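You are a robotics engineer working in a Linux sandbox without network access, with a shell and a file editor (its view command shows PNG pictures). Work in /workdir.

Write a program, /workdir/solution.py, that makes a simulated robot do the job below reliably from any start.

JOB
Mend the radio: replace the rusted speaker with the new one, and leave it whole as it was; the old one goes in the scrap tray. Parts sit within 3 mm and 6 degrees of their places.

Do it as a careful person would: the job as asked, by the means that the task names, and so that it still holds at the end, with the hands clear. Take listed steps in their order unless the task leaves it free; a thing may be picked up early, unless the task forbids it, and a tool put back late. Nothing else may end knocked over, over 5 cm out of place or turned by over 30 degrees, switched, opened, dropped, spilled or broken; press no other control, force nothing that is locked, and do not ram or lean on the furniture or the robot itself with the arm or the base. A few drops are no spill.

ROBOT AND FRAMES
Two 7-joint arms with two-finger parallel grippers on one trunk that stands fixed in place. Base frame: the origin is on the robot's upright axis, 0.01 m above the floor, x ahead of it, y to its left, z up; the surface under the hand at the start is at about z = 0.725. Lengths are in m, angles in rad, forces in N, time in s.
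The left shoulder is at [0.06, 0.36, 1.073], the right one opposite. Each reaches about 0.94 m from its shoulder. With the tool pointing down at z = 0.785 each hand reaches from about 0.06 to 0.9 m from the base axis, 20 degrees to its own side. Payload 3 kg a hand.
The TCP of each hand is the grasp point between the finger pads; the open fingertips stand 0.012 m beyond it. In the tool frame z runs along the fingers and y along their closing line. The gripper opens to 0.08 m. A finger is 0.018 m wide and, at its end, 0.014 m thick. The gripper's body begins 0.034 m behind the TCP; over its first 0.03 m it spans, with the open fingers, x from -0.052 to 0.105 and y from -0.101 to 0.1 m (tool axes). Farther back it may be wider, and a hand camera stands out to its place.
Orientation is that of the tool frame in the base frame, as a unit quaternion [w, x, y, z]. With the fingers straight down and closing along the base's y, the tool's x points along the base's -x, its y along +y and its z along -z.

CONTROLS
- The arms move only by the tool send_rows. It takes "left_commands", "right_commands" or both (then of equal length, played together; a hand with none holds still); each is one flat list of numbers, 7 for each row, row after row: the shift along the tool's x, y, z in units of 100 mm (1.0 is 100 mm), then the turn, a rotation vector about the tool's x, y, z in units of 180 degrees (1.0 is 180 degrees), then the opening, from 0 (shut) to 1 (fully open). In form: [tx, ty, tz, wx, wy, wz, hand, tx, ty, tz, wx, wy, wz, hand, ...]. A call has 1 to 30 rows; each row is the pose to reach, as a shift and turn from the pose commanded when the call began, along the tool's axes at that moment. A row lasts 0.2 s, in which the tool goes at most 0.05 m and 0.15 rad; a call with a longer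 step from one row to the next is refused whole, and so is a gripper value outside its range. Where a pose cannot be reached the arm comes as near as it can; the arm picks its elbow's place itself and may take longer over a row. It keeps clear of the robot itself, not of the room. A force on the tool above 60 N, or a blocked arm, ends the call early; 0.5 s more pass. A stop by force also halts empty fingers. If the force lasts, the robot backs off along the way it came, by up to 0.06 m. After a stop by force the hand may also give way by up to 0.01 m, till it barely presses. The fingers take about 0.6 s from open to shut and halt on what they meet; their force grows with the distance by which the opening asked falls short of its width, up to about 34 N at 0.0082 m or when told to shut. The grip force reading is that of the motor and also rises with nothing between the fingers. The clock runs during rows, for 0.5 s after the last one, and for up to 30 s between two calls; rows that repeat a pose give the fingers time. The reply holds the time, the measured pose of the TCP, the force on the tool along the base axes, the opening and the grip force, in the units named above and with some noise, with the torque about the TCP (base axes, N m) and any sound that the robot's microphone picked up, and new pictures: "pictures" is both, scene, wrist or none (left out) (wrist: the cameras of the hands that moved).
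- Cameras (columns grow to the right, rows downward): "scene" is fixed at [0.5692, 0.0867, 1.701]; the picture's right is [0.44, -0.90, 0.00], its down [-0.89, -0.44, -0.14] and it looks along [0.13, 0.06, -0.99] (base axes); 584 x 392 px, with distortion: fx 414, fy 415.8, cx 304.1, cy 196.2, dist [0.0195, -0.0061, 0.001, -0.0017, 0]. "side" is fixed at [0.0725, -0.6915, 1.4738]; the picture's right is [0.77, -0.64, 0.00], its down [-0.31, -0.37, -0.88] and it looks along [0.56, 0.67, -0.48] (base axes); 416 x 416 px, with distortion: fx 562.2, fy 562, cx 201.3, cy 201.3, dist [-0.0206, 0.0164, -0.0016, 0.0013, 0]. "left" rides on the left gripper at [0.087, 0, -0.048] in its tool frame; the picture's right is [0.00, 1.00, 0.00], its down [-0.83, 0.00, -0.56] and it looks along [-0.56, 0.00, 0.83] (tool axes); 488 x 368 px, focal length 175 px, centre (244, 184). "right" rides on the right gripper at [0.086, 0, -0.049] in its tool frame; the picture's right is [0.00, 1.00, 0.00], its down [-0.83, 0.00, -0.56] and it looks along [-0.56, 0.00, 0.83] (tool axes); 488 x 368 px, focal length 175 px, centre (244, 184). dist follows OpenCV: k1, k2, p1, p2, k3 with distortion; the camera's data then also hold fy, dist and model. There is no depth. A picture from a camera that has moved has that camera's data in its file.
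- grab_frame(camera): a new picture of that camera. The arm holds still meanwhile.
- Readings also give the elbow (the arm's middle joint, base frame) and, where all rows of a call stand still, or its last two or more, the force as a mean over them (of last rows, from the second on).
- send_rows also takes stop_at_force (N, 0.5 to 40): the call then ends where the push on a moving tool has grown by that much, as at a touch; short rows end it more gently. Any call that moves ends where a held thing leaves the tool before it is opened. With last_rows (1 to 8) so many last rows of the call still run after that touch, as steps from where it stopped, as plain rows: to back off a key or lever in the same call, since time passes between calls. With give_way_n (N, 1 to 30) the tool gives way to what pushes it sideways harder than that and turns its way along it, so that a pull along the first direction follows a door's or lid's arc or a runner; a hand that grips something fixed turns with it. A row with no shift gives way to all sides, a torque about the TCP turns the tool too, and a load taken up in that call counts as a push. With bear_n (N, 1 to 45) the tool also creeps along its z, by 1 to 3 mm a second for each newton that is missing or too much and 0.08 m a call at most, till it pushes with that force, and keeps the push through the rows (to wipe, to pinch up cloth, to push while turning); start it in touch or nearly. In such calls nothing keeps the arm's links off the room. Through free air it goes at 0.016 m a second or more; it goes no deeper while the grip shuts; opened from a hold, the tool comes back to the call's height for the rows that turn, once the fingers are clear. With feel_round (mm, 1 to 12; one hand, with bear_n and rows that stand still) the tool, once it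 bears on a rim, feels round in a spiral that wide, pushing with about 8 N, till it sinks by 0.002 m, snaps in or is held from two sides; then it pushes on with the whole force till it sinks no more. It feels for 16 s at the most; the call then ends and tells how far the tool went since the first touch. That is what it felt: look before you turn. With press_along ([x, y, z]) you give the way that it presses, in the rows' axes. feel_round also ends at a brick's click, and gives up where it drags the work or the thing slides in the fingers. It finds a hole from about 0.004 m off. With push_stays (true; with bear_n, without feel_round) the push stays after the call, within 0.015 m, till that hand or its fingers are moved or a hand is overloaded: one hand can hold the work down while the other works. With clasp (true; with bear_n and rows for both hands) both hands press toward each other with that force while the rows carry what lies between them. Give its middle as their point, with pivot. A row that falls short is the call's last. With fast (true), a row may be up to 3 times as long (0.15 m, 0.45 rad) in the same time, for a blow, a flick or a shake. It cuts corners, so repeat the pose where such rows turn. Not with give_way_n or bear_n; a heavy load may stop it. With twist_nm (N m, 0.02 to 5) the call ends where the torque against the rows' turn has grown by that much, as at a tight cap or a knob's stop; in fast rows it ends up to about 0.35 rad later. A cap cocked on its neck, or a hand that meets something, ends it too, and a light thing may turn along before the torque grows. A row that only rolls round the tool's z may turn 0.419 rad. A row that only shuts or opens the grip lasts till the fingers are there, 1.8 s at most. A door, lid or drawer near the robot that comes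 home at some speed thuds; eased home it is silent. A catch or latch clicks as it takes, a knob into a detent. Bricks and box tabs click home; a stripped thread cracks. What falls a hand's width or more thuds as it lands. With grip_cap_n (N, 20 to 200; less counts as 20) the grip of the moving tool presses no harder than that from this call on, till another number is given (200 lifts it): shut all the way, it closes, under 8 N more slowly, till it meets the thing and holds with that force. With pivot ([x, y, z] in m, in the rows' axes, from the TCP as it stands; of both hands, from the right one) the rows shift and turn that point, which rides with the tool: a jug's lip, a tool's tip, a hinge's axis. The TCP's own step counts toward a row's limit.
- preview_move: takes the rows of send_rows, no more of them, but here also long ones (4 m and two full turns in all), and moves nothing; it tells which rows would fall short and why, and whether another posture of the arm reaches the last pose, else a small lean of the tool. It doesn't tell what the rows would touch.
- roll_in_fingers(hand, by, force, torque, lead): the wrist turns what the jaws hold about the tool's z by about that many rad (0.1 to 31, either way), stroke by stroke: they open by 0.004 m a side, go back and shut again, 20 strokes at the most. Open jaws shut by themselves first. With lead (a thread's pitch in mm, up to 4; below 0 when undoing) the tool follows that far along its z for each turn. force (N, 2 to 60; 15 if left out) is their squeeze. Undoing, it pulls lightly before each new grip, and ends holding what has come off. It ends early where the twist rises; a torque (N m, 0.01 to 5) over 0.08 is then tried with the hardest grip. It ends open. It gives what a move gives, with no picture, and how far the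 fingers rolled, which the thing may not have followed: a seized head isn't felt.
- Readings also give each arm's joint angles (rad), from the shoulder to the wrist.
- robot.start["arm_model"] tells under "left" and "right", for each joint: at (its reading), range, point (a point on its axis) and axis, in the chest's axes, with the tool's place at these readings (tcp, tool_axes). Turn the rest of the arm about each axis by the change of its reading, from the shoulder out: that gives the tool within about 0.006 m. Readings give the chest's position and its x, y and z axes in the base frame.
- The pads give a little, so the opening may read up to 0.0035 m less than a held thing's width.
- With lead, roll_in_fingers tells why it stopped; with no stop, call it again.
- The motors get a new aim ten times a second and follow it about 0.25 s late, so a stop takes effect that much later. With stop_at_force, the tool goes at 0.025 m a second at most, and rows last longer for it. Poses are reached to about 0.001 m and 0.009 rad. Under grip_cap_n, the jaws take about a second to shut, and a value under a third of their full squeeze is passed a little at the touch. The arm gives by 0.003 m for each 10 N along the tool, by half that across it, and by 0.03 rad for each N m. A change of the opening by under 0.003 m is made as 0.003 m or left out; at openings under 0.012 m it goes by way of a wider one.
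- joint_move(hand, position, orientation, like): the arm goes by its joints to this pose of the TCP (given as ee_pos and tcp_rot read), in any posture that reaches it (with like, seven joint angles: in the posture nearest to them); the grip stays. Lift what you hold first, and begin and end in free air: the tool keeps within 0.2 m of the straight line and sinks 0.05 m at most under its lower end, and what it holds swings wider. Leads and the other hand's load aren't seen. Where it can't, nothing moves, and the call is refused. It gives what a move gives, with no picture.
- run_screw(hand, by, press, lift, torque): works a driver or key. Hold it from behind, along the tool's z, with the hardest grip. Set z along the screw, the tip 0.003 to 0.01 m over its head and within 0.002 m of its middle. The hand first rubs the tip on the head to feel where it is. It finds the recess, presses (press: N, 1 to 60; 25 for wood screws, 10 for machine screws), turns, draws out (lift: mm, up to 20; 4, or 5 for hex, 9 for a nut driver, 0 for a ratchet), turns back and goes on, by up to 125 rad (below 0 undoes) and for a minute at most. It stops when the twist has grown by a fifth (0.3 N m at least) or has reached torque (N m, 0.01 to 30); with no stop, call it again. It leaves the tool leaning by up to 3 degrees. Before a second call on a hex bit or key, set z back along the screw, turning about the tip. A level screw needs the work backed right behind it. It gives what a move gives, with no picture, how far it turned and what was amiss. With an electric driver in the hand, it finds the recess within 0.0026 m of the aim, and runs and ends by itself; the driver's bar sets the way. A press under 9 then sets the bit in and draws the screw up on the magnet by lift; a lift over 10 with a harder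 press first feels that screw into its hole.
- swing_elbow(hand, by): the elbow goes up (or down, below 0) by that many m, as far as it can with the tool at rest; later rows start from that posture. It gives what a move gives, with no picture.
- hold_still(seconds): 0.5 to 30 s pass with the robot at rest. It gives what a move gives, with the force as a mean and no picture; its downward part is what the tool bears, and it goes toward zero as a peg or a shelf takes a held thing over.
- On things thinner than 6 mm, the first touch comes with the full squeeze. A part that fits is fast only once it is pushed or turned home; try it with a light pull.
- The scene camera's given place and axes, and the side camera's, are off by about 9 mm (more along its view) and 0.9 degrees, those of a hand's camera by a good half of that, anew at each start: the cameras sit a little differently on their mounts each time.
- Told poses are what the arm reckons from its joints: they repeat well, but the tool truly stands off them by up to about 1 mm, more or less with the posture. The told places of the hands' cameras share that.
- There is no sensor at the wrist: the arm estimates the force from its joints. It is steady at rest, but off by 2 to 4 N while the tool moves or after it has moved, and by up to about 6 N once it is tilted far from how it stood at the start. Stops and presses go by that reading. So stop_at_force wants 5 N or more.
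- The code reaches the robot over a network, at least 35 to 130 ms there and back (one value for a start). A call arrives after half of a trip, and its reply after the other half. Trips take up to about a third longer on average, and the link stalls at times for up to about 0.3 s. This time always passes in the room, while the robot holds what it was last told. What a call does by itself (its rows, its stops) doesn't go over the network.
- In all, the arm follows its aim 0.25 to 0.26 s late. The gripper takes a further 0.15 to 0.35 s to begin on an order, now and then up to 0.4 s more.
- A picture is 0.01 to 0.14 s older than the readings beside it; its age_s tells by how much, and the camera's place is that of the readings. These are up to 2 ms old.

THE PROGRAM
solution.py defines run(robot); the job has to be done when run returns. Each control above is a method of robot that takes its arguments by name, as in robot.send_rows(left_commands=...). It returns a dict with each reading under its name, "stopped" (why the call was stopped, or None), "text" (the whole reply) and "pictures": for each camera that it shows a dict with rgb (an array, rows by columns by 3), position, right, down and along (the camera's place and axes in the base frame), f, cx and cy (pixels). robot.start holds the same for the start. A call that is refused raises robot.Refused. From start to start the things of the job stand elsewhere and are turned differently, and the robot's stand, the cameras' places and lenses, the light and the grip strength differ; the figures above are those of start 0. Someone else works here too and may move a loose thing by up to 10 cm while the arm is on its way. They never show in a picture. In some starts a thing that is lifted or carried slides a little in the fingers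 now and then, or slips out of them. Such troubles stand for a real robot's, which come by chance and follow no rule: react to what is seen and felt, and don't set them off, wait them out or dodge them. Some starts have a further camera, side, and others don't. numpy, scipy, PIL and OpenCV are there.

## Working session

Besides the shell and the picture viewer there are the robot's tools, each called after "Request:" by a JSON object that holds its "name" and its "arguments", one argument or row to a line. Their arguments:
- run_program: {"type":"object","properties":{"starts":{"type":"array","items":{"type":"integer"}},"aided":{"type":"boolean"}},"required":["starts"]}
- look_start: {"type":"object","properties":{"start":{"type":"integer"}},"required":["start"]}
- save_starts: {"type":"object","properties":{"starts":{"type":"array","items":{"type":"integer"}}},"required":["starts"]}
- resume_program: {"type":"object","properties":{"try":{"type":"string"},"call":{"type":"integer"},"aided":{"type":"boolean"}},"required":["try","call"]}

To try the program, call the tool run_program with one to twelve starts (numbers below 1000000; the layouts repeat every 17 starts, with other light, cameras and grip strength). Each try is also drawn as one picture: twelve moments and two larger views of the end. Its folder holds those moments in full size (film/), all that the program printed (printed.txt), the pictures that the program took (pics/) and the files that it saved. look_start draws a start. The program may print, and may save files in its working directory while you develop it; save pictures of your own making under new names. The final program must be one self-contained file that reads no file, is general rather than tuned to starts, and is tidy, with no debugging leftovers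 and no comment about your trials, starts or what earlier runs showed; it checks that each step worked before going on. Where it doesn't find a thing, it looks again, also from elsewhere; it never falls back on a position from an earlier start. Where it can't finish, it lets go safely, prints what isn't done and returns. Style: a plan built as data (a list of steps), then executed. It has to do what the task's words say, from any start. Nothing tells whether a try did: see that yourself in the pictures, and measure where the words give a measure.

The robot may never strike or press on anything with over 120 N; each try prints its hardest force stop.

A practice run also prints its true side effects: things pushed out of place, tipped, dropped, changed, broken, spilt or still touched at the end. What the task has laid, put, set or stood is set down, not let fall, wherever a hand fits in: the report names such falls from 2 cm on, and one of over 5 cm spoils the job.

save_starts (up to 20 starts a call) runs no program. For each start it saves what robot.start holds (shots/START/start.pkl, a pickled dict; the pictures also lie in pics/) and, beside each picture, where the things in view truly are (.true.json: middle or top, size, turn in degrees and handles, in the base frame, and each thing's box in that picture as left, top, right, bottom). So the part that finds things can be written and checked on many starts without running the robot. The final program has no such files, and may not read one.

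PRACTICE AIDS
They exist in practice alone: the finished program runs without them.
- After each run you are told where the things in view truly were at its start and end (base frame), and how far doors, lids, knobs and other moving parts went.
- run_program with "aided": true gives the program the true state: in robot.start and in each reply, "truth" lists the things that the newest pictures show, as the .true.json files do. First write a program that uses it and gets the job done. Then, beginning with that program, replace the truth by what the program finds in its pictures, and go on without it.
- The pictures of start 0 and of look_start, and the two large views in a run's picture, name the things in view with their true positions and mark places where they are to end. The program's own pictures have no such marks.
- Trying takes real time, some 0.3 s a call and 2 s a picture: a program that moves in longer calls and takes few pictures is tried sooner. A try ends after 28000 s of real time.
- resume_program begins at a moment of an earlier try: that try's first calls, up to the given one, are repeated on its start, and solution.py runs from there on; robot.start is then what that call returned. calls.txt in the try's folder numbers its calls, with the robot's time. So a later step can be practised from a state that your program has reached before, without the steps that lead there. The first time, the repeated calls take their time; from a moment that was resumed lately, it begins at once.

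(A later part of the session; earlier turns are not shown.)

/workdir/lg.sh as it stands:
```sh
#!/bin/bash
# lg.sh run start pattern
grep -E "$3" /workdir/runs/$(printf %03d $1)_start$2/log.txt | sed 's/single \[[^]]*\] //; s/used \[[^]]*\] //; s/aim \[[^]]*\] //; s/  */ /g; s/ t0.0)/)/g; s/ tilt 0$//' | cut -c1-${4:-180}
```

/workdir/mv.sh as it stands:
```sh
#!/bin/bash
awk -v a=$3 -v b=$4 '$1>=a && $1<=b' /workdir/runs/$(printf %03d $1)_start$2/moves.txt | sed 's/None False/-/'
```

Request:
{"name": "run_program", "arguments": {
  "starts": [296,298,299,300,301,302,303,304],
  "aided": true
}}

```text
start 296: the program ran to its end; ended at 843 s after 486 calls; force stops 0; side effects: none; picture: runs/073_start296/film.png
truly, at the start (base frame, m): new speaker middle [0.752, -0.012, 0.747], turned -73.0 degrees; radio chassis middle [0.812, 0.209, 0.792], turned -92.0 degrees; flat battery pack middle [0.811, 0.183, 0.793], turned -92.0 degrees; belt clip middle [0.813, 0.246, 0.809], turned -92.0 degrees; scrap tray top [0.719, 0.432, 0.744], turned -92.0 degrees; log book middle [0.62, -0.275, 0.748], turned -88.0 degrees; scrap tray middle [0.719, 0.432, 0.751], turned -92.0 degrees
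truly, at the end (base frame, m): new speaker middle [0.811, 0.178, 0.758], turned -74.0 degrees; radio chassis middle [0.812, 0.21, 0.792], turned -92.0 degrees; flat battery pack middle [0.812, 0.184, 0.793], turned -92.0 degrees; belt clip middle [0.814, 0.247, 0.809], turned -91.0 degrees; rusted speaker middle [0.719, 0.43, 0.751], turned -90.0 degrees; scrap tray top [0.719, 0.432, 0.744], turned -92.0 degrees; scrap tray middle [0.719, 0.432, 0.751], turned -92.0 degrees; log book middle [0.62, -0.275, 0.748], turned -88.0 degrees; yellow t-shirt middle [0.806, -0.41, 0.745], its own corners (two of the hem, then the upper outer ends) [[1.026, -0.139, 0.742], [1.009, -0.636, 0.742], [0.669, -0.773, 0.743], [0.963, -0.118, 0.743]], the middle of its top edge [0.936, -0.502, 0.746], 61% lying open; radio housing middle [0.813, 0.265, 0.779], turned -92.0 degrees; torch middle [0.809, -0.761, 0.788], turned -92.0 degrees; earpiece case middle [0.889, -0.754, 0.753], turned -92.0 degrees
[272] lower_into ring False touch at [ 0.16  0.25  9.53  0.22 -0.05  0.1 ]
[292] put in board: the load slipped in the left hand
[486] The radio is mended.
calls 486 pics 92 sim 843 real 760

start 298: the program ran to its end; ended at 770 s after 459 calls; force stops 0; side effects: none; picture: runs/073_start298/film.png
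truly, at the start (base frame, m): new speaker middle [0.715, -0.094, 0.747], turned -84.0 degrees; radio chassis middle [0.816, 0.146, 0.79], turned -98.0 degrees; flat battery pack middle [0.813, 0.122, 0.791], turned -98.0 degrees; belt clip middle [0.821, 0.18, 0.806], turned -98.0 degrees; scrap tray top [0.746, 0.377, 0.745], turned -98.0 degrees; scrap tray middle [0.746, 0.377, 0.753], turned -98.0 degrees
truly, at the end (base frame, m): new speaker middle [0.813, 0.117, 0.758], turned -77.0 degrees; radio chassis middle [0.816, 0.146, 0.79], turned -97.0 degrees; flat battery pack middle [0.813, 0.122, 0.791], turned -97.0 degrees; belt clip middle [0.82, 0.181, 0.806], turned -97.0 degrees; rusted speaker middle [0.745, 0.372, 0.752], turned -90.0 degrees; scrap tray top [0.746, 0.377, 0.745], turned -98.0 degrees; yellow t-shirt middle [0.749, -0.47, 0.746], its own corners (two of the hem, then the upper outer ends) [[0.995, -0.221, 0.743], [0.929, -0.715, 0.743], [0.577, -0.817, 0.744], [0.934, -0.194, 0.744]], the middle of its top edge [0.87, -0.574, 0.747], 61% lying open; scrap tray middle [0.746, 0.377, 0.753], turned -98.0 degrees; log book middle [0.578, -0.317, 0.75], turned -94.0 degrees; radio housing middle [0.821, 0.198, 0.778], turned -97.0 degrees
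[155] take out chassis: the load slipped in the left hand
[331] still v67 chassis False e0.07 c0.01 TRUE d[-87.4 -10.3  -0.1] yaw+1.1 tilt 0
[424] radio to holder: the load slipped in the left hand
[459] The radio is mended.
calls 459 pics 91 sim 770 real 690

start 299: the program ran to its end; ended at 771 s after 450 calls; force stops 1, the hardest at 60 N; side effects: none; picture: runs/073_start299/film.png
truly, at the start (base frame, m): new speaker middle [0.637, 0.04, 0.731], turned -89.0 degrees; radio chassis middle [0.79, 0.221, 0.772], turned -93.0 degrees; flat battery pack middle [0.789, 0.198, 0.774], turned -93.0 degrees; belt clip middle [0.792, 0.254, 0.788], turned -93.0 degrees; scrap tray top [0.701, 0.445, 0.729], turned -93.0 degrees; log book middle [0.592, -0.26, 0.735], turned -89.0 degrees; scrap tray middle [0.701, 0.445, 0.737], turned -93.0 degrees; yellow t-shirt middle [0.775, -0.398, 0.73], its own corners (two of the hem, then the upper outer ends) [[0.999, -0.13, 0.727], [0.975, -0.627, 0.727], [0.633, -0.759, 0.728], [0.936, -0.108, 0.728]], the middle of its top edge [0.904, -0.492, 0.731], 61% lying open
truly, at the end (base frame, m): new speaker middle [0.788, 0.193, 0.742], turned -92.0 degrees; radio chassis middle [0.79, 0.221, 0.772], turned -93.0 degrees; flat battery pack middle [0.789, 0.198, 0.774], turned -93.0 degrees; belt clip middle [0.792, 0.254, 0.788], turned -93.0 degrees; rusted speaker middle [0.703, 0.444, 0.736], turned -90.0 degrees; scrap tray top [0.701, 0.445, 0.729], turned -93.0 degrees; scrap tray middle [0.701, 0.445, 0.737], turned -93.0 degrees; yellow t-shirt middle [0.775, -0.398, 0.73], its own corners (two of the hem, then the upper outer ends) [[0.999, -0.13, 0.727], [0.975, -0.627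, 0.727], [0.633, -0.759, 0.728], [0.936, -0.108, 0.728]], the middle of its top edge [0.904, -0.492, 0.731], 61% lying open; log book middle [0.592, -0.26, 0.735], turned -89.0 degrees; radio housing middle [0.791, 0.271, 0.761], turned -93.0 degrees; torch middle [0.773, -0.749, 0.774], turned -93.0 degrees; earpiece case middle [0.853, -0.743, 0.737], turned -93.0 degrees
[283] put in ring: stopped in row 1 (left hand): the force on the tool passed its limit at 60 N (the readings are from after the stop); the commanded pose i
[450] The radio is mended.
calls 450 pics 80 sim 771 real 697

start 300: the program ran to its end; ended at 958 s after 562 calls; force stops 1, the hardest at 60 N; side effects: none; picture: runs/073_start300/film.png
truly, at the start (base frame, m): new speaker middle [0.766, 0.021, 0.747], turned -94.0 degrees; radio chassis middle [0.788, 0.271, 0.789], turned -88.0 degrees; flat battery pack middle [0.789, 0.247, 0.791], turned -88.0 degrees; belt clip middle [0.787, 0.306, 0.806], turned -88.0 degrees; scrap tray top [0.681, 0.488, 0.744], turned -88.0 degrees; log book middle [0.629, -0.224, 0.75], turned -84.0 degrees; scrap tray middle [0.681, 0.488, 0.751], turned -88.0 degrees
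truly, at the end (base frame, m): new speaker middle [0.789, 0.242, 0.758], turned -93.0 degrees; radio chassis middle [0.788, 0.272, 0.789], turned -88.0 degrees; flat battery pack middle [0.789, 0.247, 0.791], turned -88.0 degrees; belt clip middle [0.786, 0.307, 0.806], turned -89.0 degrees; rusted speaker middle [0.681, 0.486, 0.751], turned -90.0 degrees; scrap tray top [0.681, 0.488, 0.744], turned -88.0 degrees; scrap tray middle [0.681, 0.488, 0.751], turned -88.0 degrees; radio housing middle [0.785, 0.325, 0.777], turned -88.0 degrees; log book middle [0.629, -0.224, 0.75], turned -84.0 degrees; yellow t-shirt middle [0.823, -0.347, 0.745], its own corners (two of the hem, then the upper outer ends) [[1.025, -0.061, 0.742], [1.041, -0.559, 0.742], [0.711, -0.718, 0.744], [0.961, -0.045, 0.743]], the middle of its top edge [0.96, -0.43, 0.746], 61% lying open; torch middle [0.85, -0.697, 0.79], turned -88.0 degrees; earpiece case middle [0.93, -0.685, 0.751], turned -88.0 degrees
[160] take out chassis: the load slipped in the left hand
[272] lower_into new speaker False touch at [ 0.67 -0.01  3.06  0.   -0.03 -0.17]
[299] put in ring: stopped in row 2 (left hand): the force on the tool passed its limit at 60 N (the readings are from after the stop); the commanded pose i
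[423] lower_into clip False touch at [0.31 0.83 5.29 0.05 0.07 0.07]
[429] lower_into clip False touch at [ 0.77  0.63  5.09 -0.    0.02  0.07]
[497] lower_into radio False touch at [-0.47 -1.95 17.3  -3.43  0.31  0.16]
[535] lower_into radio False touch at [-0.51 -1.67 16.92 -3.41  0.55  0.31]
[562] The radio is mended.
calls 562 pics 106 sim 958 real 1007

start 301: the program ran to its end; ended at 794 s after 481 calls; force stops 0; side effects: none; picture: runs/073_start301/film.png
truly, at the start (base frame, m): new speaker middle [0.651, 0.037, 0.742], turned -125.0 degrees; radio chassis middle [0.79, 0.207, 0.787], turned -92.0 degrees; flat battery pack middle [0.789, 0.181, 0.789], turned -92.0 degrees; belt clip middle [0.791, 0.245, 0.805], turned -92.0 degrees; scrap tray top [0.698, 0.431, 0.739], turned -92.0 degrees; log book middle [0.599, -0.277, 0.744], turned -88.0 degrees; scrap tray middle [0.698, 0.431, 0.746], turned -92.0 degrees
truly, at the end (base frame, m): new speaker middle [0.79, 0.176, 0.754], turned -125.0 degrees; radio chassis middle [0.791, 0.208, 0.787], turned -92.0 degrees; flat battery pack middle [0.79, 0.182, 0.789], turned -92.0 degrees; belt clip middle [0.792, 0.245, 0.805], turned -92.0 degrees; rusted speaker middle [0.696, 0.429, 0.746], turned -90.0 degrees; scrap tray top [0.698, 0.431, 0.739], turned -92.0 degrees; scrap tray middle [0.698, 0.431, 0.746], turned -92.0 degrees; yellow t-shirt middle [0.784, -0.412, 0.74], its own corners (two of the hem, then the upper outer ends) [[1.004, -0.14, 0.737], [0.988, -0.638, 0.737], [0.648, -0.775, 0.738], [0.941, -0.12, 0.738]], the middle of its top edge [0.915, -0.504, 0.741], 61% lying open; log book middle [0.599, -0.277, 0.744], turned -88.0 degrees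; radio housing middle [0.791, 0.264, 0.775], turned -92.0 degrees; torch middle [0.788, -0.763, 0.784], turned -92.0 degrees; earpiece case middle [0.868, -0.756, 0.747], turned -92.0 degrees
[284] still v50 ring False e0.00 c0.38 TRUE d[-78.5 -12.3   0.5] yaw+0.0 tilt 0
[481] The radio is mended.
calls 481 pics 84 sim 794 real 712

start 302: the program ran to its end; ended at 805 s after 491 calls; force stops 0; side effects: none; picture: runs/073_start302/film.png
truly, at the start (base frame, m): new speaker middle [0.861, -0.049, 0.738], turned -109.0 degrees; radio chassis middle [0.822, 0.173, 0.782], turned -96.0 degrees; flat battery pack middle [0.819, 0.148, 0.784], turned -96.0 degrees; belt clip middle [0.826, 0.21, 0.8], turned -96.0 degrees; scrap tray top [0.746, 0.403, 0.735], turned -96.0 degrees; scrap tray middle [0.746, 0.403, 0.742], turned -96.0 degrees
truly, at the end (base frame, m): new speaker middle [0.819, 0.142, 0.749], turned -109.0 degrees; radio chassis middle [0.822, 0.174, 0.782], turned -96.0 degrees; flat battery pack middle [0.819, 0.148, 0.784], turned -96.0 degrees; belt clip middle [0.826, 0.21, 0.8], turned -96.0 degrees; rusted speaker middle [0.746, 0.401, 0.742], turned -91.0 degrees; scrap tray top [0.746, 0.403, 0.735], turned -96.0 degrees; scrap tray middle [0.746, 0.403, 0.742], turned -96.0 degrees; yellow t-shirt middle [0.77, -0.444, 0.735], its own corners (two of the hem, then the upper outer ends) [[1.01, -0.19, 0.732], [0.956, -0.684, 0.732], [0.606, -0.796, 0.734], [0.948, -0.164, 0.734]], the middle of its top edge [0.893, -0.545, 0.737], 61% lying open; log book middle [0.595, -0.295, 0.74], turned -92.0 degrees; radio housing middle [0.827, 0.229, 0.77], turned -96.0 degrees
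[281] lower_into ring False touch at [ 0.15 -0.34  9.08 -0.1  -0.18  0.15]
[287] lower_into ring False touch at [ 0.64 -0.59  9.13  0.11  0.24 -0.14]
[358] lower_into can False touch at [ 0.3  -0.02  7.28 -0.13 -0.01 -0.13]
[491] The radio is mended.
calls 491 pics 89 sim 805 real 788

start 303: the program ran to its end; ended at 807 s after 477 calls; force stops 0; side effects: none; picture: runs/073_start303/film.png
truly, at the start (base frame, m): new speaker middle [0.641, 0.07, 0.75], turned -82.0 degrees; radio chassis middle [0.786, 0.219, 0.795], turned -92.0 degrees; flat battery pack middle [0.785, 0.193, 0.797], turned -92.0 degrees; belt clip middle [0.788, 0.256, 0.813], turned -92.0 degrees; scrap tray top [0.695, 0.443, 0.747], turned -92.0 degrees; scrap tray middle [0.695, 0.443, 0.755], turned -92.0 degrees; radio housing middle [0.787, 0.275, 0.783], turned -92.0 degrees; log book middle [0.593, -0.264, 0.752], turned -88.0 degrees
truly, at the end (base frame, m): new speaker middle [0.785, 0.187, 0.762], turned -79.0 degrees; radio chassis middle [0.786, 0.218, 0.795], turned -92.0 degrees; flat battery pack middle [0.785, 0.193, 0.797], turned -92.0 degrees; belt clip middle [0.788, 0.256, 0.813], turned -92.0 degrees; rusted speaker middle [0.694, 0.441, 0.754], turned -83.0 degrees; scrap tray top [0.695, 0.443, 0.747], turned -92.0 degrees; scrap tray middle [0.695, 0.443, 0.755], turned -92.0 degrees; yellow t-shirt middle [0.777, -0.4, 0.748], its own corners (two of the hem, then the upper outer ends) [[0.999, -0.13, 0.745], [0.979, -0.627, 0.745], [0.639, -0.762, 0.746], [0.936, -0.109, 0.746]], the middle of its top edge [0.907, -0.493, 0.749], 61% lying open; log book middle [0.593, -0.264, 0.752], turned -88.0 degrees; radio housing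 middle [0.787, 0.274, 0.783], turned -92.0 degrees; torch middle [0.779, -0.752, 0.786], turned -92.0 degrees; earpiece case middle [0.859, -0.745, 0.755], turned -92.0 degrees
[122] take out battery: the load slipped in the right hand
[461] lower_into radio False touch at [-0.11 -1.6  18.97 -3.46  0.38  0.03]
[477] The radio is mended.
calls 477 pics 92 sim 807 real 740

start 304: the program ran to its end; ended at 879 s after 538 calls; force stops 0; side effects: none; picture: runs/073_start304/film.png
truly, at the start (base frame, m): new speaker middle [0.735, -0.079, 0.741], turned -118.0 degrees; radio chassis middle [0.815, 0.149, 0.781], turned -96.0 degrees; flat battery pack middle [0.813, 0.126, 0.783], turned -96.0 degrees; belt clip middle [0.819, 0.182, 0.797], turned -96.0 degrees; scrap tray top [0.739, 0.378, 0.738], turned -96.0 degrees; log book middle [0.589, -0.32, 0.743], turned -92.0 degrees; scrap tray middle [0.739, 0.378, 0.745], turned -96.0 degrees; radio housing middle [0.819, 0.199, 0.77], turned -96.0 degrees; yellow t-shirt middle [0.764, -0.468, 0.739], its own corners (two of the hem, then the upper outer ends) [[1.003, -0.213, 0.736], [0.95, -0.708, 0.736], [0.601, -0.82, 0.737], [0.942, -0.188, 0.737]], the middle of its top edge [0.887, -0.569, 0.74], 61% lying open
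truly, at the end (base frame, m): new speaker middle [0.813, 0.121, 0.751], turned -117.0 degrees; radio chassis middle [0.815, 0.149, 0.781], turned -96.0 degrees; flat battery pack middle [0.813, 0.126, 0.783], turned -96.0 degrees; belt clip middle [0.818, 0.183, 0.797], turned -97.0 degrees; rusted speaker middle [0.741, 0.377, 0.744], turned -90.0 degrees; scrap tray top [0.739, 0.378, 0.738], turned -96.0 degrees; yellow t-shirt middle [0.764, -0.468, 0.739], its own corners (two of the hem, then the upper outer ends) [[1.003, -0.213, 0.736], [0.95, -0.708, 0.736], [0.601, -0.82, 0.737], [0.942, -0.188, 0.737]], the middle of its top edge [0.887, -0.569, 0.74], 61% lying open; log book middle [0.589, -0.32, 0.743], turned -92.0 degrees; scrap tray middle [0.739, 0.378, 0.745], turned -96.0 degrees; radio housing middle [0.819, 0.199, 0.77], turned -96.0 degrees; torch middle [0.742, -0.819, 0.783], turned -96.0 degrees; earpiece case middle [0.822, -0.817, 0.746], turned -96.0 degrees
[304] lower_into ring False touch at [-0.37  0.18  8.21  0.11 -0.03 -0.13]
[310] lower_into ring False touch at [ 0.13  0.02  7.87 -0.24 -0.09  0.29]
[377] lower_into can False touch at [ 0.03  0.14  6.53 -0.01  0.1  -0.2 ]
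[405] lower_into chassis False touch at [ 0.31 -0.21  4.7  -0.13 -0.12  0.12]
[438] still v75 battery False e0.00 c0.00 TRUE d[-74.6  -4.7   0.6] yaw-2.8 tilt 0
[538] The radio is mended.
calls 538 pics 92 sim 879 real 796
```

```bash
cd /workdir && ./mv.sh 73 299 270 288 | cut -c1-160; awk '$1>=268 && $1<=300' runs/073_start299/log.txt | sed 's/single \[[^]]*\] //; s/used \[[^]]*\] //; s/aim \[[^]]*\] //; s/  */ /g' | cut -c1-170; echo; ./mv.sh 73 300 286 303| cut -c1-160; awk '$1>=268 && $1<=320' runs/073_start300/log.txt | sed 's/single \[[^]]*\] //; s/used \[[^]]*\] //; s/aim \[[^]]*\] //; s/  */ /g' | cut -c1-170
```

```text
270 left lower_into 4 7 False aim (662.3 98.0 744.1 y-2.2 t0.1) pose (662.9 98.1 745.0 y-2.2 t0.2) F -0 -2 3.8 w 19.5 j 0.1 0.9 0.3
271 left open_to 2 - aim (662.3 98.0 744.3 y-2.2 t0.1) pose (662.3 97.9 744.7 y-2.2 t0.2) F -1 -1 2.4 w 26.6 j 0.1 0.9 0.3
272 left advance 6 - aim (662.4 98.0 789.3 y-2.2 t0.1) pose (662.5 98.0 789.3 y-2.2 t0.2) F -2 -1 -1.5 w 26.6 j 0.1 0.8 0.4
273 left open_to 2 - aim (662.4 97.9 789.3 y-2.2 t0.1) pose (662.5 97.9 789.3 y-2.2 t0.2) F -2 -1 -1.4 w 0.0 j 0.1 0.8 0.4
274 left open_to 2 - aim (662.5 97.9 789.3 y-2.2 t0.2) pose (662.5 97.9 789.3 y-2.2 t0.2) F -2 -1 -1.3 w 27.0 j 0.1 0.8 0.4
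275 left travel 7 - aim (700.5 131.2 818.3 y-2.2 t25.9) pose (700.1 131.4 818.5 y-2.3 t25.7) F -1 -2 1.5 w 80.0 j 0.1 1.1 0.4
277 left travel 16 - aim (660.7 704.0 810.5 y-1.9 t0.0) pose (660.6 704.1 810.3 y-1.9 t0.1) F 0 -1 0.4 w 42.9 j -0.7 0.8 0.3
279 left poise 1 - aim (660.6 703.8 810.4 y-1.9 t0.0) pose (660.6 703.8 810.1 y-1.9 t0.2) F 0 -1 0.3 w 42.9 j -0.7 0.8 0.3
280 left poise 12 9 False aim (660.5 703.7 750.8 y-1.9 t0.0) pose (660.3 703.5 750.3 y-1.8 t0.2) F -1 -2 1.1 w 42.9 j -0.7 0.9 0.2
282 left rise 4 7 False aim (660.5 703.8 740.2 y-1.9 t0.1) pose (660.4 704.1 739.8 y-1.9 t0.1) F 0 -1 1.3 w 42.9 j -0.7 0.9 0.2
284 left open_to 2 - aim (660.4 704.3 740.3 y-1.8 t0.2) pose (660.4 704.3 740.4 y-1.8 t0.2) F -1 -0 0.8 w 27.4 j -0.7 0.9 0.2
285 left rise 3 7 True aim (660.4 704.3 740.4 y-1.8 t0.2) pose (660.9 704.7 740.4 y-1.8 t0.1) F -1 -0 0.5 w 27.4 j -0.7 0.9 0.2
286 left open_to 2 - aim (660.6 704.4 740.4 y-1.8 t0.1) pose (660.9 704.7 740.4 y-1.8 t0.1) F -1 -0 0.5 w 35.5 j -0.7 0.9 0.2
287 left rise 17 20 False aim (660.5 704.4 820.5 y-1.8 t0.1) pose (660.3 704.5 820.7 y-1.8 t0.2) F -1 -2 -1.2 w 35.5 j -0.7 0.8 0.3
288 left open_to 2 - aim (660.5 704.4 820.3 y-1.8 t0.2) pose (660.5 704.3 819.8 y-1.8 t0.2) F 0 -2 -0.6 w 0.0 j -0.7 0.8 0.3
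 269 settle left 0 [ 0.3 0.08 -0.27 0.22 -0.1 -0.02] spare 139
 270 lower_into new speaker True touch at [ 0.9 0.18 0.24 0.11 -0.02 -0.02]
 270 let_go new speaker (661.8 98.0 728.7 y-2.2 t0.0) held at [ 0.9 0.18 0.24 0.11 -0.02 -0.02] push 3.8
 276 track v48 radio True (662.9 127.2 725.9 y-1.9 t0.0) joint [ 0.04 -0.29 0.28] e0.81 c0.87 e0.81 c0.91 TRUE d[0.3 0.4 0.7] yaw+0.1 tilt 0
 276 track v48 new speaker True (660.9 97.6 728.7 y-1.9 t0.0) joint [-1.02 -0.18 -0. ] e0.98 c0.74 e0.98 c0.75 TRUE d[-0.1 -0.4 0.6] yaw+0.0 tilt 0
 276 == STEP put in ring t=470 real 426 cpu 22 rss 347 307
 278 track v49 ring True (660.5 703.8 725.9 y-1.9 t0.0) joint [-0.26 -0.14 -0. ] e0.98 c0.38 e0.98 c0.97 TRUE d[-0.5 -0.2 0.4] yaw+0.0 tilt 0
 280 settle left 0 [-0.24 0.34 -0.69 -0.12 -0.11 0.05] spare 104
 281 still v50 ring True e0.96 c0.88 TRUE d[-0.5 -0.2 0.4] yaw+0.0 tilt 0
 283 text: ['stopped in row 1 (left hand): the force on the tool passed its limit at 60 N (the readings are from after the stop); the commanded pose is now the measured o
 283 !! put in ring: stopped in row 1 (left hand): the force on the tool passed its limit at 60 N (the readings are from after the stop); the commanded pose is now the me
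 293 track v51 ring True (661.8 704.5 725.9 y-1.9 t0.0) joint [ 1.27 0.69 -0. ] e0.94 c0.35 e0.96 c0.97 TRUE d[-0.2 0.5 0.4] yaw+0.0 tilt 0
 295 settle left 0 [ 0.76 0.06 -0.48 -0.23 -0.34 0.05] spare 103
 296 still v52 ring True e0.96 c0.91 TRUE d[-0.2 0.5 0.4] yaw+0.0 tilt 0
 298 grasp ring left (0, 1.8, 30, 0, 0) dw -0.8 off [0.27 0.48 0.11]

286 left poise 1 - aim (604.4 15.3 825.5 y1.7 t0.1) pose (604.4 15.5 825.4 y1.7 t0.3) F 1 -0 -0.2 w 45.1 j 0.2 0.7 0.4
287 left poise 12 9 False aim (604.5 15.1 766.6 y1.7 t0.1) pose (605.0 15.0 767.0 y1.7 t0.3) F -1 -0 0.7 w 45.1 j 0.2 0.8 0.4
289 left rise 4 7 False aim (604.6 15.1 755.8 y1.7 t0.1) pose (604.6 15.1 755.7 y1.7 t0.3) F 0 -0 1.0 w 45.1 j 0.2 0.8 0.4
290 left open_to 2 - aim (604.8 15.2 755.8 y1.7 t0.1) pose (605.4 15.4 755.9 y1.7 t0.3) F 0 -1 0.6 w 29.2 j 0.2 0.8 0.4
291 left rise 4 - aim (604.9 15.1 767.9 y1.7 t0.2) pose (605.1 15.0 767.8 y1.7 t0.3) F -0 -1 -1.2 w 29.2 j 0.2 0.8 0.4
292 left travel 11 - aim (654.1 103.1 823.3 y1.9 t0.2) pose (653.5 103.0 823.1 y2.1 t0.4) F -0 -0 -0.8 w 29.2 j 0.0 0.7 0.4
294 left lower_into 1 - aim (654.6 103.4 782.6 y1.7 t0.2) pose (654.7 103.4 782.5 y1.6 t0.4) F 1 0 -1.1 w 29.2 j 0.1 0.8 0.4
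295 left lower_into 2 7 False aim (654.5 103.4 774.6 y1.7 t0.2) pose (654.2 103.6 774.4 y1.6 t0.4) F 1 -1 -0.2 w 29.2 j 0.1 0.8 0.4
296 left settle 1 - aim (654.6 103.1 774.7 y1.7 t0.0) pose (654.6 102.7 774.8 y1.7 t0.1) F -1 -0 0.1 w 29.2 j 0.1 0.8 0.4
297 left settle 1 - aim (654.6 103.2 774.8 y1.7 t0.0) pose (654.7 102.9 774.9 y1.7 t0.1) F -1 -0 0.1 w 29.2 j 0.1 0.8 0.4
298 left lower_into 6 7 False aim (654.7 103.4 762.2 y1.7 t0.1) pose (655.0 103.5 763.1 y1.6 t0.1) F -0 -0 3.6 w 29.2 j 0.1 0.8 0.4
300 left rise 17 20 False aim (655.6 104.1 843.6 y1.6 t0.1) pose (655.1 103.6 844.0 y1.6 t0.2) F 1 -0 0.2 w 33.2 j 0.0 0.6 0.4
301 left open_to 2 - aim (655.4 103.9 843.7 y1.6 t0.1) pose (655.0 103.6 844.0 y1.6 t0.2) F 1 -0 0.3 w 0.0 j 0.0 0.6 0.4
302 left open_to 2 - aim (655.3 103.9 843.8 y1.6 t0.1) pose (655.0 103.7 844.0 y1.6 t0.2) F 1 -0 0.3 w 32.9 j 0.0 0.6 0.4
303 right open_to 2 - aim (619.0 -480.4 961.1 y45.0 t0.1) pose (618.9 -480.4 961.2 y45.0 t0.1) F 0 0 -0.4 w 0.0 j -0.3 0.2 0.1
 268 held v52 new speaker wide [-0.44 0.08 -2.33] e0.91 c0.70 e0.91 c0.70 TRUE d[0.3 0.1 0.1] yaw+0.0 tilt 0
 268 track v52 radio True (652.2 135.1 740.9 y1.7 t0.0) joint [0.65 0.17 0.25] e0.80 c0.84 e0.83 c0.84 TRUE d[ 0.4 -0.1 1.1] yaw-0.3 tilt 0
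 270 settle left 0 [ 0.37 -0.19 0.2 0. 0.03 -0.17] spare 152
 272 !! lower_into new speaker False touch at [ 0.67 -0.01 3.06 0. -0.03 -0.17]
 274 held v53 new speaker wide [-1.21 0.99 -3.25] e0.90 c0.75 e0.91 c0.80 TRUE d[ 0.1 -0.3 0.7] yaw+0.0 tilt 0
 274 track v53 radio True (652.5 135.3 740.9 y1.4 t0.0) joint [ 0.27 0.16 -0.26] e0.11 c0.53 e0.86 c0.87 TRUE d[0.9 0.1 1.1] yaw-0.6 tilt 0
 276 settle left 0 [-0.31 0.16 -0.03 -0. 0.05 -0.02] spare 152
 277 lower_into new speaker True touch at [ 0.19 -0.37 0.43 -0. -0.05 -0.02]
 277 let_go new speaker (653.2 104.3 743.9 y1.4 t0.0) held at [ 0.19 -0.37 0.43 -0. -0.05 -0.02] push 2.5
 283 track v54 radio True (651.8 134.8 740.9 y1.8 t0.0) joint [-0.67 -0.48 0.37] e0.54 c0.88 e0.87 c0.89 TRUE d[-0.1 -0.4 1.1] yaw-0.2 tilt 0
 283 track v54 new speaker True (653.3 103.0 743.9 y1.8 t0.0) joint [ 0.47 -0.74 0. ] e1.00 c0.96 e0.99 c0.95 TRUE d[ 0.3 -1. 0.1] yaw+0.0 tilt 0
 283 == STEP put in ring t=493 real 531 cpu 29 rss 376 353
 285 track v55 ring True (604.3 15.2 740.9 y1.8 t0.0) joint [ 0.28 -0.06 0. ] e1.00 c0.41 e0.98 c0.98 TRUE d[-0.7 -0.8 0.7] yaw+0.0 tilt 0
 287 settle left 0 [ 0.65 0.21 0.54 0.23 -0.23 -0.04] spare 154
 288 still v56 ring True e0.96 c0.98 TRUE d[-0.7 -0.8 0.7] yaw+0.0 tilt 0
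 290 grasp ring left (0, 1.8, 30, 0, 0) dw -0.5 off [ 1.06 -0.18 0.21]
 293 held v57 ring wide [-2.31 2.59 -7.29] e0.88 c0.86 e0.82 c0.90 TRUE d[-0.6 -0.1 0.9] yaw+0.0 tilt 0
 293 track v57 radio True (652.0 135.0 740.9 y1.7 t0.0) joint [ 0.19 0.2 -0.08] e0.77 c0.82 e0.77 c0.81 TRUE d[ 0.1 -0.2 1.1] yaw-0.3 tilt 0
 297 settle left 2 [ 0.09 0.44 0.2 -0. -0.18 0.04] spare 152
 298 lower_into ring True touch at [ 0.39 0.18 0.32 0.11 0.06 -0.07]
 298 let_go ring (653.4 103.2 747.8 y1.7 t0.0) held at [ 0.39 0.18 0.32 0.11 0.06 -0.07] push 3.6
 299 text: ['stopped in row 2 (left hand): the force on the tool passed its limit at 60 N (the readings are from after the stop); the commanded pose is now the measured o
 299 !! put in ring: stopped in row 2 (left hand): the force on the tool passed its limit at 60 N (the readings are from after the stop); the commanded pose is now the me
 304 == STEP put in board t=526 real 560 cpu 30 rss 376 334
 306 track v58 radio True (652.0 132.5 740.9 y1.2 t0.0) joint [-0.05 -2.5 -0.48] e0.86 c0.89 e0.87 c0.87 TRUE d[ 0.6 -0.7 1.1] yaw-0.8 tilt 0
 308 track v59 board True (586.9 735.8 740.9 y1.7 t0.0) joint [-0.19 -0.22 -0.04] e0.91 c0.89 e0.93 c0.88 TRUE d[-0.1 -0.2 1.2] yaw-0.3 tilt 0
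 310 settle left 0 [ 0.43 0.27 0.89 -0.11 -0.12 -0.09] spare 151
 311 still v60 board True e0.75 c0.88 TRUE d[-0.1 -0.2 1.2] yaw-0.3 tilt 0
 313 grasp board left (0, 3, 28.2, 0, 0) dw -0.7 off [-0.07 0.56 1.03]
 317 held v61 board wide [-0.99 0.66 0.22] e0.86 c0.85 e0.87 c0.84 TRUE d[ 0.3 -0.6 0.3] yaw+0.3 tilt 0
 317 track v61 radio True (652.5 132.8 740.9 y1.3 t0.0) joint [0.43 0.26 0.15] e0.93 c0.80 e0.93 c0.81 TRUE d[ 0.9 -0.5 1.1] yaw-0.7 tilt 0
 319 settle left 0 [ 0.32 0.15 0.13 -0.07 -0.08 -0.09] spare 169
 320 lower_into board True touch at [ 0.11 0.53 0.03 -0.07 0.08 -0.09]
 320 let_go board (652.5 132.8 757.8 y1.3 t0.0) held at [ 0.11 0.53 0.03 -0.07 0.08 -0.09] push 2.1
```

```bash
cd /workdir && for r in 057 058 059 060 061 062 063 064 065 069 070 071 072 073; do n=$(ls -d runs/${r}_* 2>/dev/null | wc -l); echo "$r n=$n: $(grep -h 'text:.*passed its limit' runs/${r}_*/log.txt 2>/dev/null | sed -E "s/.*(heard: [a-z]+).*at ([0-9]+) N.*/\1:\2/; s/.*at ([0-9]+) N.*/\1/" | tr '\n' ' ')"; done; ./mv.sh 73 300 488 540 | cut -c1-150 | grep -E "lower_into|settle"; ./lg.sh 73 300 '^ *(4[89]|5[0-6])[0-9] ' 170
```

```text
057 n=8: 
058 n=8: 
059 n=8: 60 
060 n=1: 
061 n=1: 
062 n=1: 
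063 n=1: 
064 n=6: 
065 n=8: heard: pop:90 60 
069 n=8: 
070 n=8: 
071 n=8: 62 66 68 66 66 
072 n=8: heard: pop:74 heard: pop:60 
073 n=8: 60 60 
494 left lower_into 1 - aim (788.0 258.3 814.7 y-88.5 t10.2) pose (787.8 257.8 815.1 y-88.5 t10.1) F -0 -1 -4.3 w 63.2 j -0.2 1.0 0.5
495 left lower_into 3 7 False aim (788.0 258.5 806.6 y-88.5 t10.3) pose (787.8 258.4 806.8 y-88.5 t10.3) F -1 -1 -3.3 w 63.2 j -0.2 1.0 0.5
496 left lower_into 11 7 True aim (788.0 258.4 802.7 y-88.5 t9.6) pose (787.8 258.2 802.7 y-88.3 t9.7) F -1 -0 -2.1 w 63.2 j -0.2 1.0 0.4
532 left lower_into 1 - aim (788.2 258.2 814.2 y-88.4 t9.9) pose (788.6 257.8 814.3 y-88.3 t9.9) F 0 -0 -5.1 w 63.2 j -0.2 1.0 0.4
533 left lower_into 3 7 False aim (787.9 258.3 806.0 y-88.4 t9.9) pose (787.6 258.3 805.7 y-88.3 t9.9) F -1 0 -3.2 w 63.2 j -0.2 1.0 0.4
534 left lower_into 10 7 True aim (787.9 258.2 802.0 y-88.4 t9.2) pose (787.9 258.3 802.0 y-88.2 t9.3) F 0 -1 -1.7 w 63.2 j -0.2 1.0 0.4
 483 track v90 radio True (653.1 127.7 740.9 y-0.3) joint [ 0.68 -8.58 -1.88] e0.43 c0.50 e0.79 c0.72 TRUE d[ 1. -0.4 1.1] yaw-0.3
 485 track v91 radio True (653.3 127.5 740.9 y-0.3) joint [ 0.24 -0.24 0.03] e0.46 c0.61 e0.81 c0.72 TRUE d[ 1.2 -0.7 1.1] yaw-0.3
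 487 settle left 0 [ 0.22 -0.08 0.26 -0.14 0.32 0.16] spare 171
 488 still v92 radio True e0.77 c0.70 TRUE d[ 1.2 -0.7 1.1] yaw-0.3
 490 grasp radio left (-12.5, 22, 64, -90, 6) dw -0.2 off [0.01 0.03 0.12]
 493 held v93 radio wide [-5.58 0.77 0.44] e0.71 c0.34 e0.66 c0.32 TRUE d[ 0.9 -0.1 0.6] yaw-0.5
 495 settle left 0 [ 0.17 0.24 0.27 -0.06 -0. 0.02] spare 74
 497 !! lower_into radio False touch at [-0.47 -1.95 17.3 -3.43 0.31 0.16]
 499 let_go radio (653.0 136.1 740.9 y1.5) held at [-0.1 -0.12 0.05 -0.19 0.1 0.17] push -2.1
 504 track v94 radio True (653.2 136.5 740.9 y1.7) joint [0.28 0.34 0.19] e0.82 c0.70 e0.81 c0.70 TRUE d[1.3 0.3 1.1] yaw-0.3
 506 track v95 radio True (653.0 136.0 740.9 y1.8) joint [-0.27 -0.54 0.05] e0.49 c0.59 e0.80 c0.71 TRUE d[ 1. -0.3 1.1] yaw-0.2
 508 settle left 0 [-0.43 -0.15 0.03 -0.08 -0. 0.18] spare 174
 509 still v96 radio True e0.81 c0.70 TRUE d[ 1. -0.3 1.1] yaw-0.2
 511 grasp radio left (-12.5, 22, 64, -90, 6) dw -0.2 off [ 0.23 -0.23 0.5 ]
 514 held v97 radio wide [-4.33 12.36 -1.13] SLID e0.16 c0.30 e0.46 c0.54 TRUE d[0.5 2. 0.9] yaw-1.4 tilt 3
 516 let_go radio (652.9 135.6 740.9 y1.5) held at [ 0.28 -0.48 3.09 -0.56 -0.28 -0.32] push -0.7
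 521 track v98 radio True (652.5 133.8 740.9 y2.0) joint [-0.53 -1.8 0.45] e0.52 c0.64 e0.85 c0.72 TRUE d[1.3 0.6 1.1] yaw-1.0
 523 track v99 radio True (652.5 133.4 740.9 y2.0) joint [ 0.01 -0.43 -0. ] e0.47 c0.56 e0.80 c0.73 TRUE d[1.3 0.1 1.1] yaw-1.0
 525 settle left 0 [ 0.21 -0.18 0.16 0.16 -0.08 0.28] spare 174
 526 still v100 radio True e0.79 c0.70 TRUE d[1.3 0.1 1.1] yaw-1.0
 528 grasp radio left (-12.5, 22, 64, -90, 6) dw -0.2 off [ 0.07 0.02 -0.09]
 531 held v101 radio wide [-7.16 0.75 0.05] e0.68 c0.34 e0.60 c0.33 TRUE d[0.9 0.6 0.8] yaw-0.4
 533 settle left 0 [-0.05 0.4 -0.49 -0.12 -0.02 0.19] spare 74
 535 !! lower_into radio False touch at [-0.51 -1.67 16.92 -3.41 0.55 0.31]
 537 let_go radio (652.1 135.6 740.9 y1.5) held at [-0.08 -0.05 0.09 -0.09 0.09 0.09] push -2.5
 542 track v102 radio True (652.4 135.3 740.9 y1.2) joint [ 0.33 -0.28 -0.29] e0.42 c0.59 e0.77 c0.71 TRUE d[1. 0.1 1.1] yaw-0.8
 544 track v103 radio True (652.3 134.9 740.9 y1.3) joint [-0.15 -0.44 0.05] e0.39 c0.55 e0.80 c0.71 TRUE d[ 0.8 -0.3 1.1] yaw-0.7
 546 settle left 0 [-0.08 -0.43 0.09 0.1 0. 0.16] spare 174
 547 still v104 radio True e0.79 c0.70 TRUE d[ 0.8 -0.3 1.1] yaw-0.7
 549 grasp radio left (-12.5, 22, 64, -90, 6) dw -0.2 off [-0.13 0.17 -0.17]
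 552 held v105 radio wide [-6.07 0.74 0.1 ] e0.69 c0.33 e0.67 c0.34 TRUE d[ 0.8 -0.6 1.1] yaw-0.5
 554 settle left 0 [ 0.25 0. -0.32 0.02 -0.08 -0.15] spare 74
 555 lower_into radio True touch at [ 0.47 1.06 0.34 -0.02 -0.09 -0.06]
 555 let_go radio (787.8 270.5 748.9 y1.5) held at [ 0.47 1.06 0.34 -0.02 -0.09 -0.06] push -2.3
 561 track v106 radio True (787.7 271.6 748.9 y1.6) joint [-0.08 1.06 0.11] e0.57 c0.79 e0.90 c0.82 TRUE d[-0.2 -0.6 1.1] yaw-0.4
 561 == STEP clear hands t=954 real 1005 cpu 50 rss 429 357
 562 !! The radio is mended.
```

```bash
cd /workdir && cat src/c_vision.py
```

```text
# ---------------------------------------------------------------- vision

Outline = namedtuple('Outline', 'points tangents weights')
Patches = namedtuple('Patches', 'points colours weights')

# Hue and its tolerance, range of saturation, range of brightness; the fingers count as white.
COLOURS = {
    'table': (206, 26, (0.19, 0.52), (0.25, 0.9)),
    'blue': (222, 25, (0.5, 1), (0.15, 1)),
    'orange': (17, 15, (0.45, 1), (0.55, 2)),
    'red': (3, 21, (0.54, 1), (0.15, 0.75)),
    'rust': (17, 17.5, (0.3, 0.9), (0.08, 0.75)),
    'brass': (44, 16, (0.22, 0.8), (0.2, 2)),
    'shaded brass': (95, 70, (0.16, 1), (0.1, 2)),
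    'green': (130, 38, (0.3, 1), (0.07, 1)),
    'silver': (0, 180, (0, 0.2), (0.48, 2)),
    'shaded silver': (0, 180, (0, 0.27), (0.33, 2)),
    'grey': (0, 180, (0, 0.17), (0.12, 0.75)),
    'black': (0, 180, (0, 0.35), (0, 0.45)),
    'any': (0, 180, (0, 1), (0, 2)),
}
LAYER = {colour: layer for layer, colour in enumerate(COLOURS)}


def outline(thing, eye, others=()):
    """The edges of a thing that show from the eye, in the thing's own frame."""
    shape, frame = thing.shape, thing.frame
    sight = unit(carry(inv(frame), eye[None]) - shape.corner)
    shows_a, shows_b = ((face * sight).sum(1) > 0 for face in (shape.face_a, shape.face_b))
    outward = shape.face_a + shape.face_b
    across = unit(np.cross(shape.tangent, sight))
    across *= np.sign((across * outward).sum(1, keepdims=True) + 1e-9)
    bulge = np.where((shows_a & shows_b)[:, None], unit(outward), across)
    points = shape.corner + shape.bevel * (bulge - outward)

    distance = norm(carry(frame, shape.corner) - eye, axis=1)
    (reach_a, colour_a, axis_a), (reach_b, colour_b, axis_b) = (
        cast(eye, unit(carry(frame, shape.corner + side * across) - eye), [thing, *others])
        for side in (-0.04, 0.04))
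    crease = (axis_a != axis_b) | (np.abs(reach_a - reach_b) > 1.5)
    weights = np.where(colour_a != colour_b, 1.0, 0.4 * crease)
    keep = (shows_a | shows_b) & (np.minimum(reach_a, reach_b) > distance - 0.8) & (weights > 0)
    keep &= ~shape.sheet | (outward[:, 2] * frame[2, 2] > 0)
    return Outline(points[keep], shape.tangent[keep], weights[keep])


def patches(thing, eye, others=()):
    """Spots on a thing, which should have its colours, and spots round it, which should not."""
    shape = thing.shape
    spots = np.random.default_rng(0).uniform(shape.low - [7, 7, 0], shape.high + [7, 7, 0], (200, 3))
    sight = carry(thing.frame, spots) - eye
    reach, colours, _ = cast(eye, unit(sight), [thing])
    on = colours != 'table'
    reach, colours = np.where(on, reach, norm(sight, axis=1)), np.where(on, colours, shape.colour)
    shown = reach < cast(eye, unit(sight), others)[0] + 1
    weights = np.where(on, 1 / max((on & shown).sum(), 1), -0.5 / max((~on & shown).sum(), 1))
    points = carry(inv(thing.frame), eye + reach[:, None] * unit(sight))
    return Patches(points[shown], [LAYER[colour] for colour in colours[shown]], weights[shown])


def balanced(weights, normals):
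    """Weights under which a long thing's ends count nearly as much as its sides."""
    alike = ((normals @ (normals.T * weights @ normals)) * normals).sum(1)
    return weights / np.sqrt(alike + 4)


def told_pose(picture):
    pose = np.eye(4)
    pose[:3] = np.transpose([picture[key] for key in ('right', 'down', 'along', 'position')])
    return motion(steps_of(pose) * [1000, 1000, 1000, 1, 1, 1])


class Lens:
    """A hand camera: its told place on the tool, how far it is off that, and its white."""

    def __init__(self, mount):
        self.mount, self.error, self.white = mount, np.eye(4), np.full(3, 200.0)


class View:
    """One picture of a hand camera."""

    def __init__(self, picture, lens, hands=()):
        self.lens, self.hands, self.told = lens, list(hands), told_pose(picture)
        self.focal, self.centre = picture['f'], np.array([picture['cx'], picture['cy']]) - 0.5
        self.rgb = cv2.GaussianBlur(np.float32(picture['rgb'] * (200 / lens.white)), (0, 0), 0.6)

    @property
    def camera(self):
        return self.told @ self.lens.error

    @property
    def tool(self):
        return self.told @ inv(self.lens.mount)

    @property
    def eye(self):
        return self.camera[:3, 3]

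    def pixels(self, points):
        """Where points of the camera's frame lie in the picture."""
        return self.centre + self.focal * points[..., :2] / np.maximum(points[..., 2:], 1)

    def project(self, points):
        return self.pixels(carry(inv(self.camera), points))

    def inside(self, pixels, margin=3):
        size = np.array(self.rgb.shape[1::-1])
        return ((pixels > margin) & (pixels < size - 1 - margin)).all(-1)

    def trace(self, to_camera, edges):
        """The pixels of an outline and its normals there."""
        pixels = self.pixels(carry(to_camera, edges.points))
        along = unit(self.pixels(carry(to_camera, edges.points + 0.1 * edges.tangents)) - pixels)
        return pixels, along[..., ::-1] * [1, -1]

    def read(self, maps, layers, pixels):
        """Values of a stack of maps at pixels; outside the picture, those of its border."""
        column, row = np.moveaxis(np.clip(pixels + 0.5, 0, np.array(maps.shape[:0:-1]) - 1), -1, 0)
        return maps[layers, row.astype(int), column.astype(int)]

    @property
    @lru_cache(maxsize=4)
    def edge_maps(self):
        """For eight directions: how much each pixel looks like an edge with that normal."""
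        soft = cv2.GaussianBlur(self.rgb, (0, 0), 0.68)
        down, right = np.gradient(soft, axis=(0, 1))
        slopes = np.array([norm(np.cos(a) * right + np.sin(a) * down, axis=2)
                           for a in np.arange(8) * np.pi / 8])
        clear = np.maximum(slopes - 1.5 * np.roll(slopes, 4, 0), 0)
        return np.array([cv2.GaussianBlur(layer / (layer + 5), (0, 0), 0.8) for layer in clear])

    def edges_at(self, pixels, normals):
        layers = np.round(np.arctan2(normals[..., 1], normals[..., 0]) * 8 / np.pi).astype(int) % 8
        return self.read(self.edge_maps, layers, pixels)

    def edge_score(self, to_cameras, edges):
        """How well an outline lies on edges, for each of many similar frames."""
        normals = self.trace(to_cameras[len(to_cameras) // 2], edges)[1]
        pixels = self.pixels(carry(to_cameras, edges.points))
        weights = balanced(edges.weights, normals)
        return self.edges_at(pixels, normals) @ weights / max(weights.sum(), 2)

    @property
    @lru_cache(maxsize=5)
    def colour_maps(self):
        """For each colour: 1 where it shows, 0 where another does, a little where nothing does."""
        hue, saturation, value = cv2.split(cv2.cvtColor(self.rgb / 200, cv2.COLOR_RGB2HSV))
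        maps = np.float32([(np.abs(wrap(hue - middle)) <= tolerance) & (pale <= saturation)
                           & (saturation <= rich) & (dark <= value) & (value <= bright)
                           for middle, tolerance, (pale, rich), (dark, bright) in COLOURS.values()])
        maps[[LAYER['black'], LAYER['shaded silver']]] *= 1 - maps[LAYER['table']]
        maps[LAYER['red']] *= self.rgb[..., 1] < 0.46 * self.rgb[..., 0]
        maps[LAYER['rust']] *= 1 - maps[LAYER['red']]
        hidden = np.ones(hue.shape, np.uint8)
        hidden[1:-1, 1:-1] = 0
        for piece in self.hands[:3]:
            for solid in piece.shape.solids:
                corners = self.project(carry(piece.frame, corners_of(solid)))
                cv2.fillConvexPoly(hidden, cv2.convexHull(corners.astype(np.int32)), 1)
        maps[:, hidden > 0] = 0.3
        return maps

    def colour_at(self, colour, points):
        return self.read(self.colour_maps, LAYER[colour], self.project(points))

    def colour_score(self, to_cameras, spots):
        pixels = self.pixels(carry(to_cameras, spots.points))
        return self.read(self.colour_maps, spots.colours, pixels) @ spots.weights

    def nearest_edges(self, pixels, normals, reach):
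        """How far along each normal the picture has an edge, and how clear that edge is."""
        if not len(pixels):
            return np.zeros((2, 0))
        offsets = np.arange(-reach - 1.25, reach + 1.3, 0.5)
        profile = 0
        for aside in (-1, 0, 1):
            start = pixels + aside * normals[:, ::-1] * [1, -1]
            spots = (start[:, None] + offsets[:, None] * normals[:, None]).astype(np.float32)
            profile += cv2.remap(self.rgb, spots, None, cv2.INTER_CUBIC) / 3
        slope = norm(profile[:, 2:] - profile[:, :-2], axis=2)
        before, here, after = slope[:, :-2], slope[:, 1:-1], slope[:, 2:]
        places = offsets[2:-2] + 0.25 * (after - before) / np.maximum(2 * here - before - after, 1e-6)
        peak = (here >= before) & (here > after)
        merit = peak * np.sqrt(here) * np.exp(-0.5 * (offsets[2:-2] / (0.6 * reach)) ** 2)
        best = np.arange(len(pixels)), merit.argmax(1)
        clarity = peak[best] * np.clip((here[best] - 4) / 12, 0, 1) * self.inside(pixels)
        return np.where(peak[best], places[best], 0), clarity


def fit(sightings, to_cameras, spread, reaches=(3, 2.5, 2, 2, 1.5, 1.5)):
    """Parameters that lay outlines on the pictures' edges, and each outline's share that fits.

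    sightings are (view, outline) pairs; to_cameras(parameters) gives the frame of each outline
    in its camera; spread tells how far from zero each parameter is likely to be.
    """
    spread = np.asarray(spread, float)
    free = np.flatnonzero(spread)
    values = np.zeros(len(spread))
    nudges = 1e-3 * np.diag(spread)[free]
    for reach in reaches:
        frames = zip(to_cameras(values), *(to_cameras(values + nudge) for nudge in nudges))
        slopes, gaps, weights, shares = [], [], [], []
        for (view, edges), (frame, *nudged) in zip(sightings, frames):
            pixels, normals = view.trace(frame, edges)
            gap, clarity = view.nearest_edges(pixels, normals, reach)
            shifted = view.pixels(carry(np.array(nudged), edges.points))
            slopes.append(1e3 * ((shifted - pixels) * normals).sum(2).T)
            gaps.append(gap)
            weights.append(clarity * edges.weights)
            shown = balanced(edges.weights * view.inside(pixels), normals)
            shares.append(shown * clarity @ (np.abs(gap) < 1.2) / max(shown.sum(), 2.5))
        slope, gap, weight = map(np.concatenate, (slopes, gaps, weights))
        step = np.zeros(len(free))
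        for _ in range(4):
            trust = weight / (1 + ((gap - slope @ step) / (0.5 * reach)) ** 2) ** 2
            step = np.linalg.solve(slope.T * trust @ slope + np.eye(len(free)),
                                   slope.T @ (trust * gap) - values[free] / spread[free])
        values[free] += step * spread[free]
    return values, shares


def lattice(*spans):
    """All motions with shifts and turns within these (range, step) pairs; None holds one still."""
    axes = [np.arange(-(span[0] // span[1]), span[0] // span[1] + 1) * span[1] if span else [0]
            for span in spans]
    return motion(list(itertools.product(*axes)))


def in_batches(function, items):
    return np.concatenate([function(some) for some in np.array_split(items, len(items) // 2000 + 1)])


def finger_outline(width):
    points = np.concatenate([np.linspace(a, b, 12) for a, b in FINGER_EDGES]) + [0, width / 2, 0]
    tangents = np.repeat([unit(np.subtract(b, a)) for a, b in FINGER_EDGES], 12, 0)
    both = [np.concatenate([values, values * [1, -1, 1]]) for values in (points, tangents)]
    return Outline(*both, np.ones(2 * len(points)))


def scores(view, thing, others, poses):
    """How well a thing would match the picture at each of many poses near its own."""
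    frames = inv(view.camera) @ poses @ inv(thing.pose) @ thing.frame
    edges, spots = outline(thing, view.eye, others), patches(thing, view.eye, others)
    edges = Outline(*(values[::len(values) // 150 + 1] for values in edges))
    return view.edge_score(frames, edges) + 0.6 * view.colour_score(frames, spots)


Match = namedtuple('Match', 'pose edges colours sighting')


def refine(view, thing, others, pivot, spread, earlier=()):
    """Fits a thing's pose, turning it about the pivot, and tells how well it then matches."""
    sighting = view, outline(thing, view.eye, others)
    sightings = [sighting, *earlier]

    def to_cameras(steps):
        frame = pivot @ motion(steps) @ inv(pivot) @ thing.frame
        return [inv(seen.camera) @ frame for seen, _ in sightings]

    steps, shares = fit(sightings, to_cameras, spread)
    colours = view.colour_score(to_cameras(steps)[0], patches(thing, view.eye, others))
    return Match(pivot @ motion(steps) @ inv(pivot) @ thing.pose, shares[0], colours, sighting)


def match(view, thing, others, pivot, motions, spread, tries=1):
    """The best match of a thing among these motions about the pivot, refined."""
    poses = pivot @ motions @ inv(pivot) @ thing.pose
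    merit, found = scores(view, thing, others, poses), []
    for _ in range(tries):
        best = merit.argmax()
        found.append(refine(view, thing.moved_to(poses[best]), others, pivot @ motions[best], spread))
        merit[norm(poses[:, :3, 3] - poses[best, :3, 3], axis=1) < 3.1] = -1
    return max(found, key=quality)


def quality(found):
    return found.edges + found.colours


def believable(found):
    return found.edges > 0.33 and quality(found) > 0.9


def mistaken(view, thing, others):
    """Tells whether what was taken for the upright ring lacks its collar, as a speaker does."""
    if thing.shape is not RING or tilt_of(thing.pose) > 20:
        return False
    collar = Thing(COLLAR, thing.pose, thing.scale)
    return refine(view, collar, others, thing.pose, (0.5, 0.5, 0, 0, 0, 0)).edges < 0.7
```

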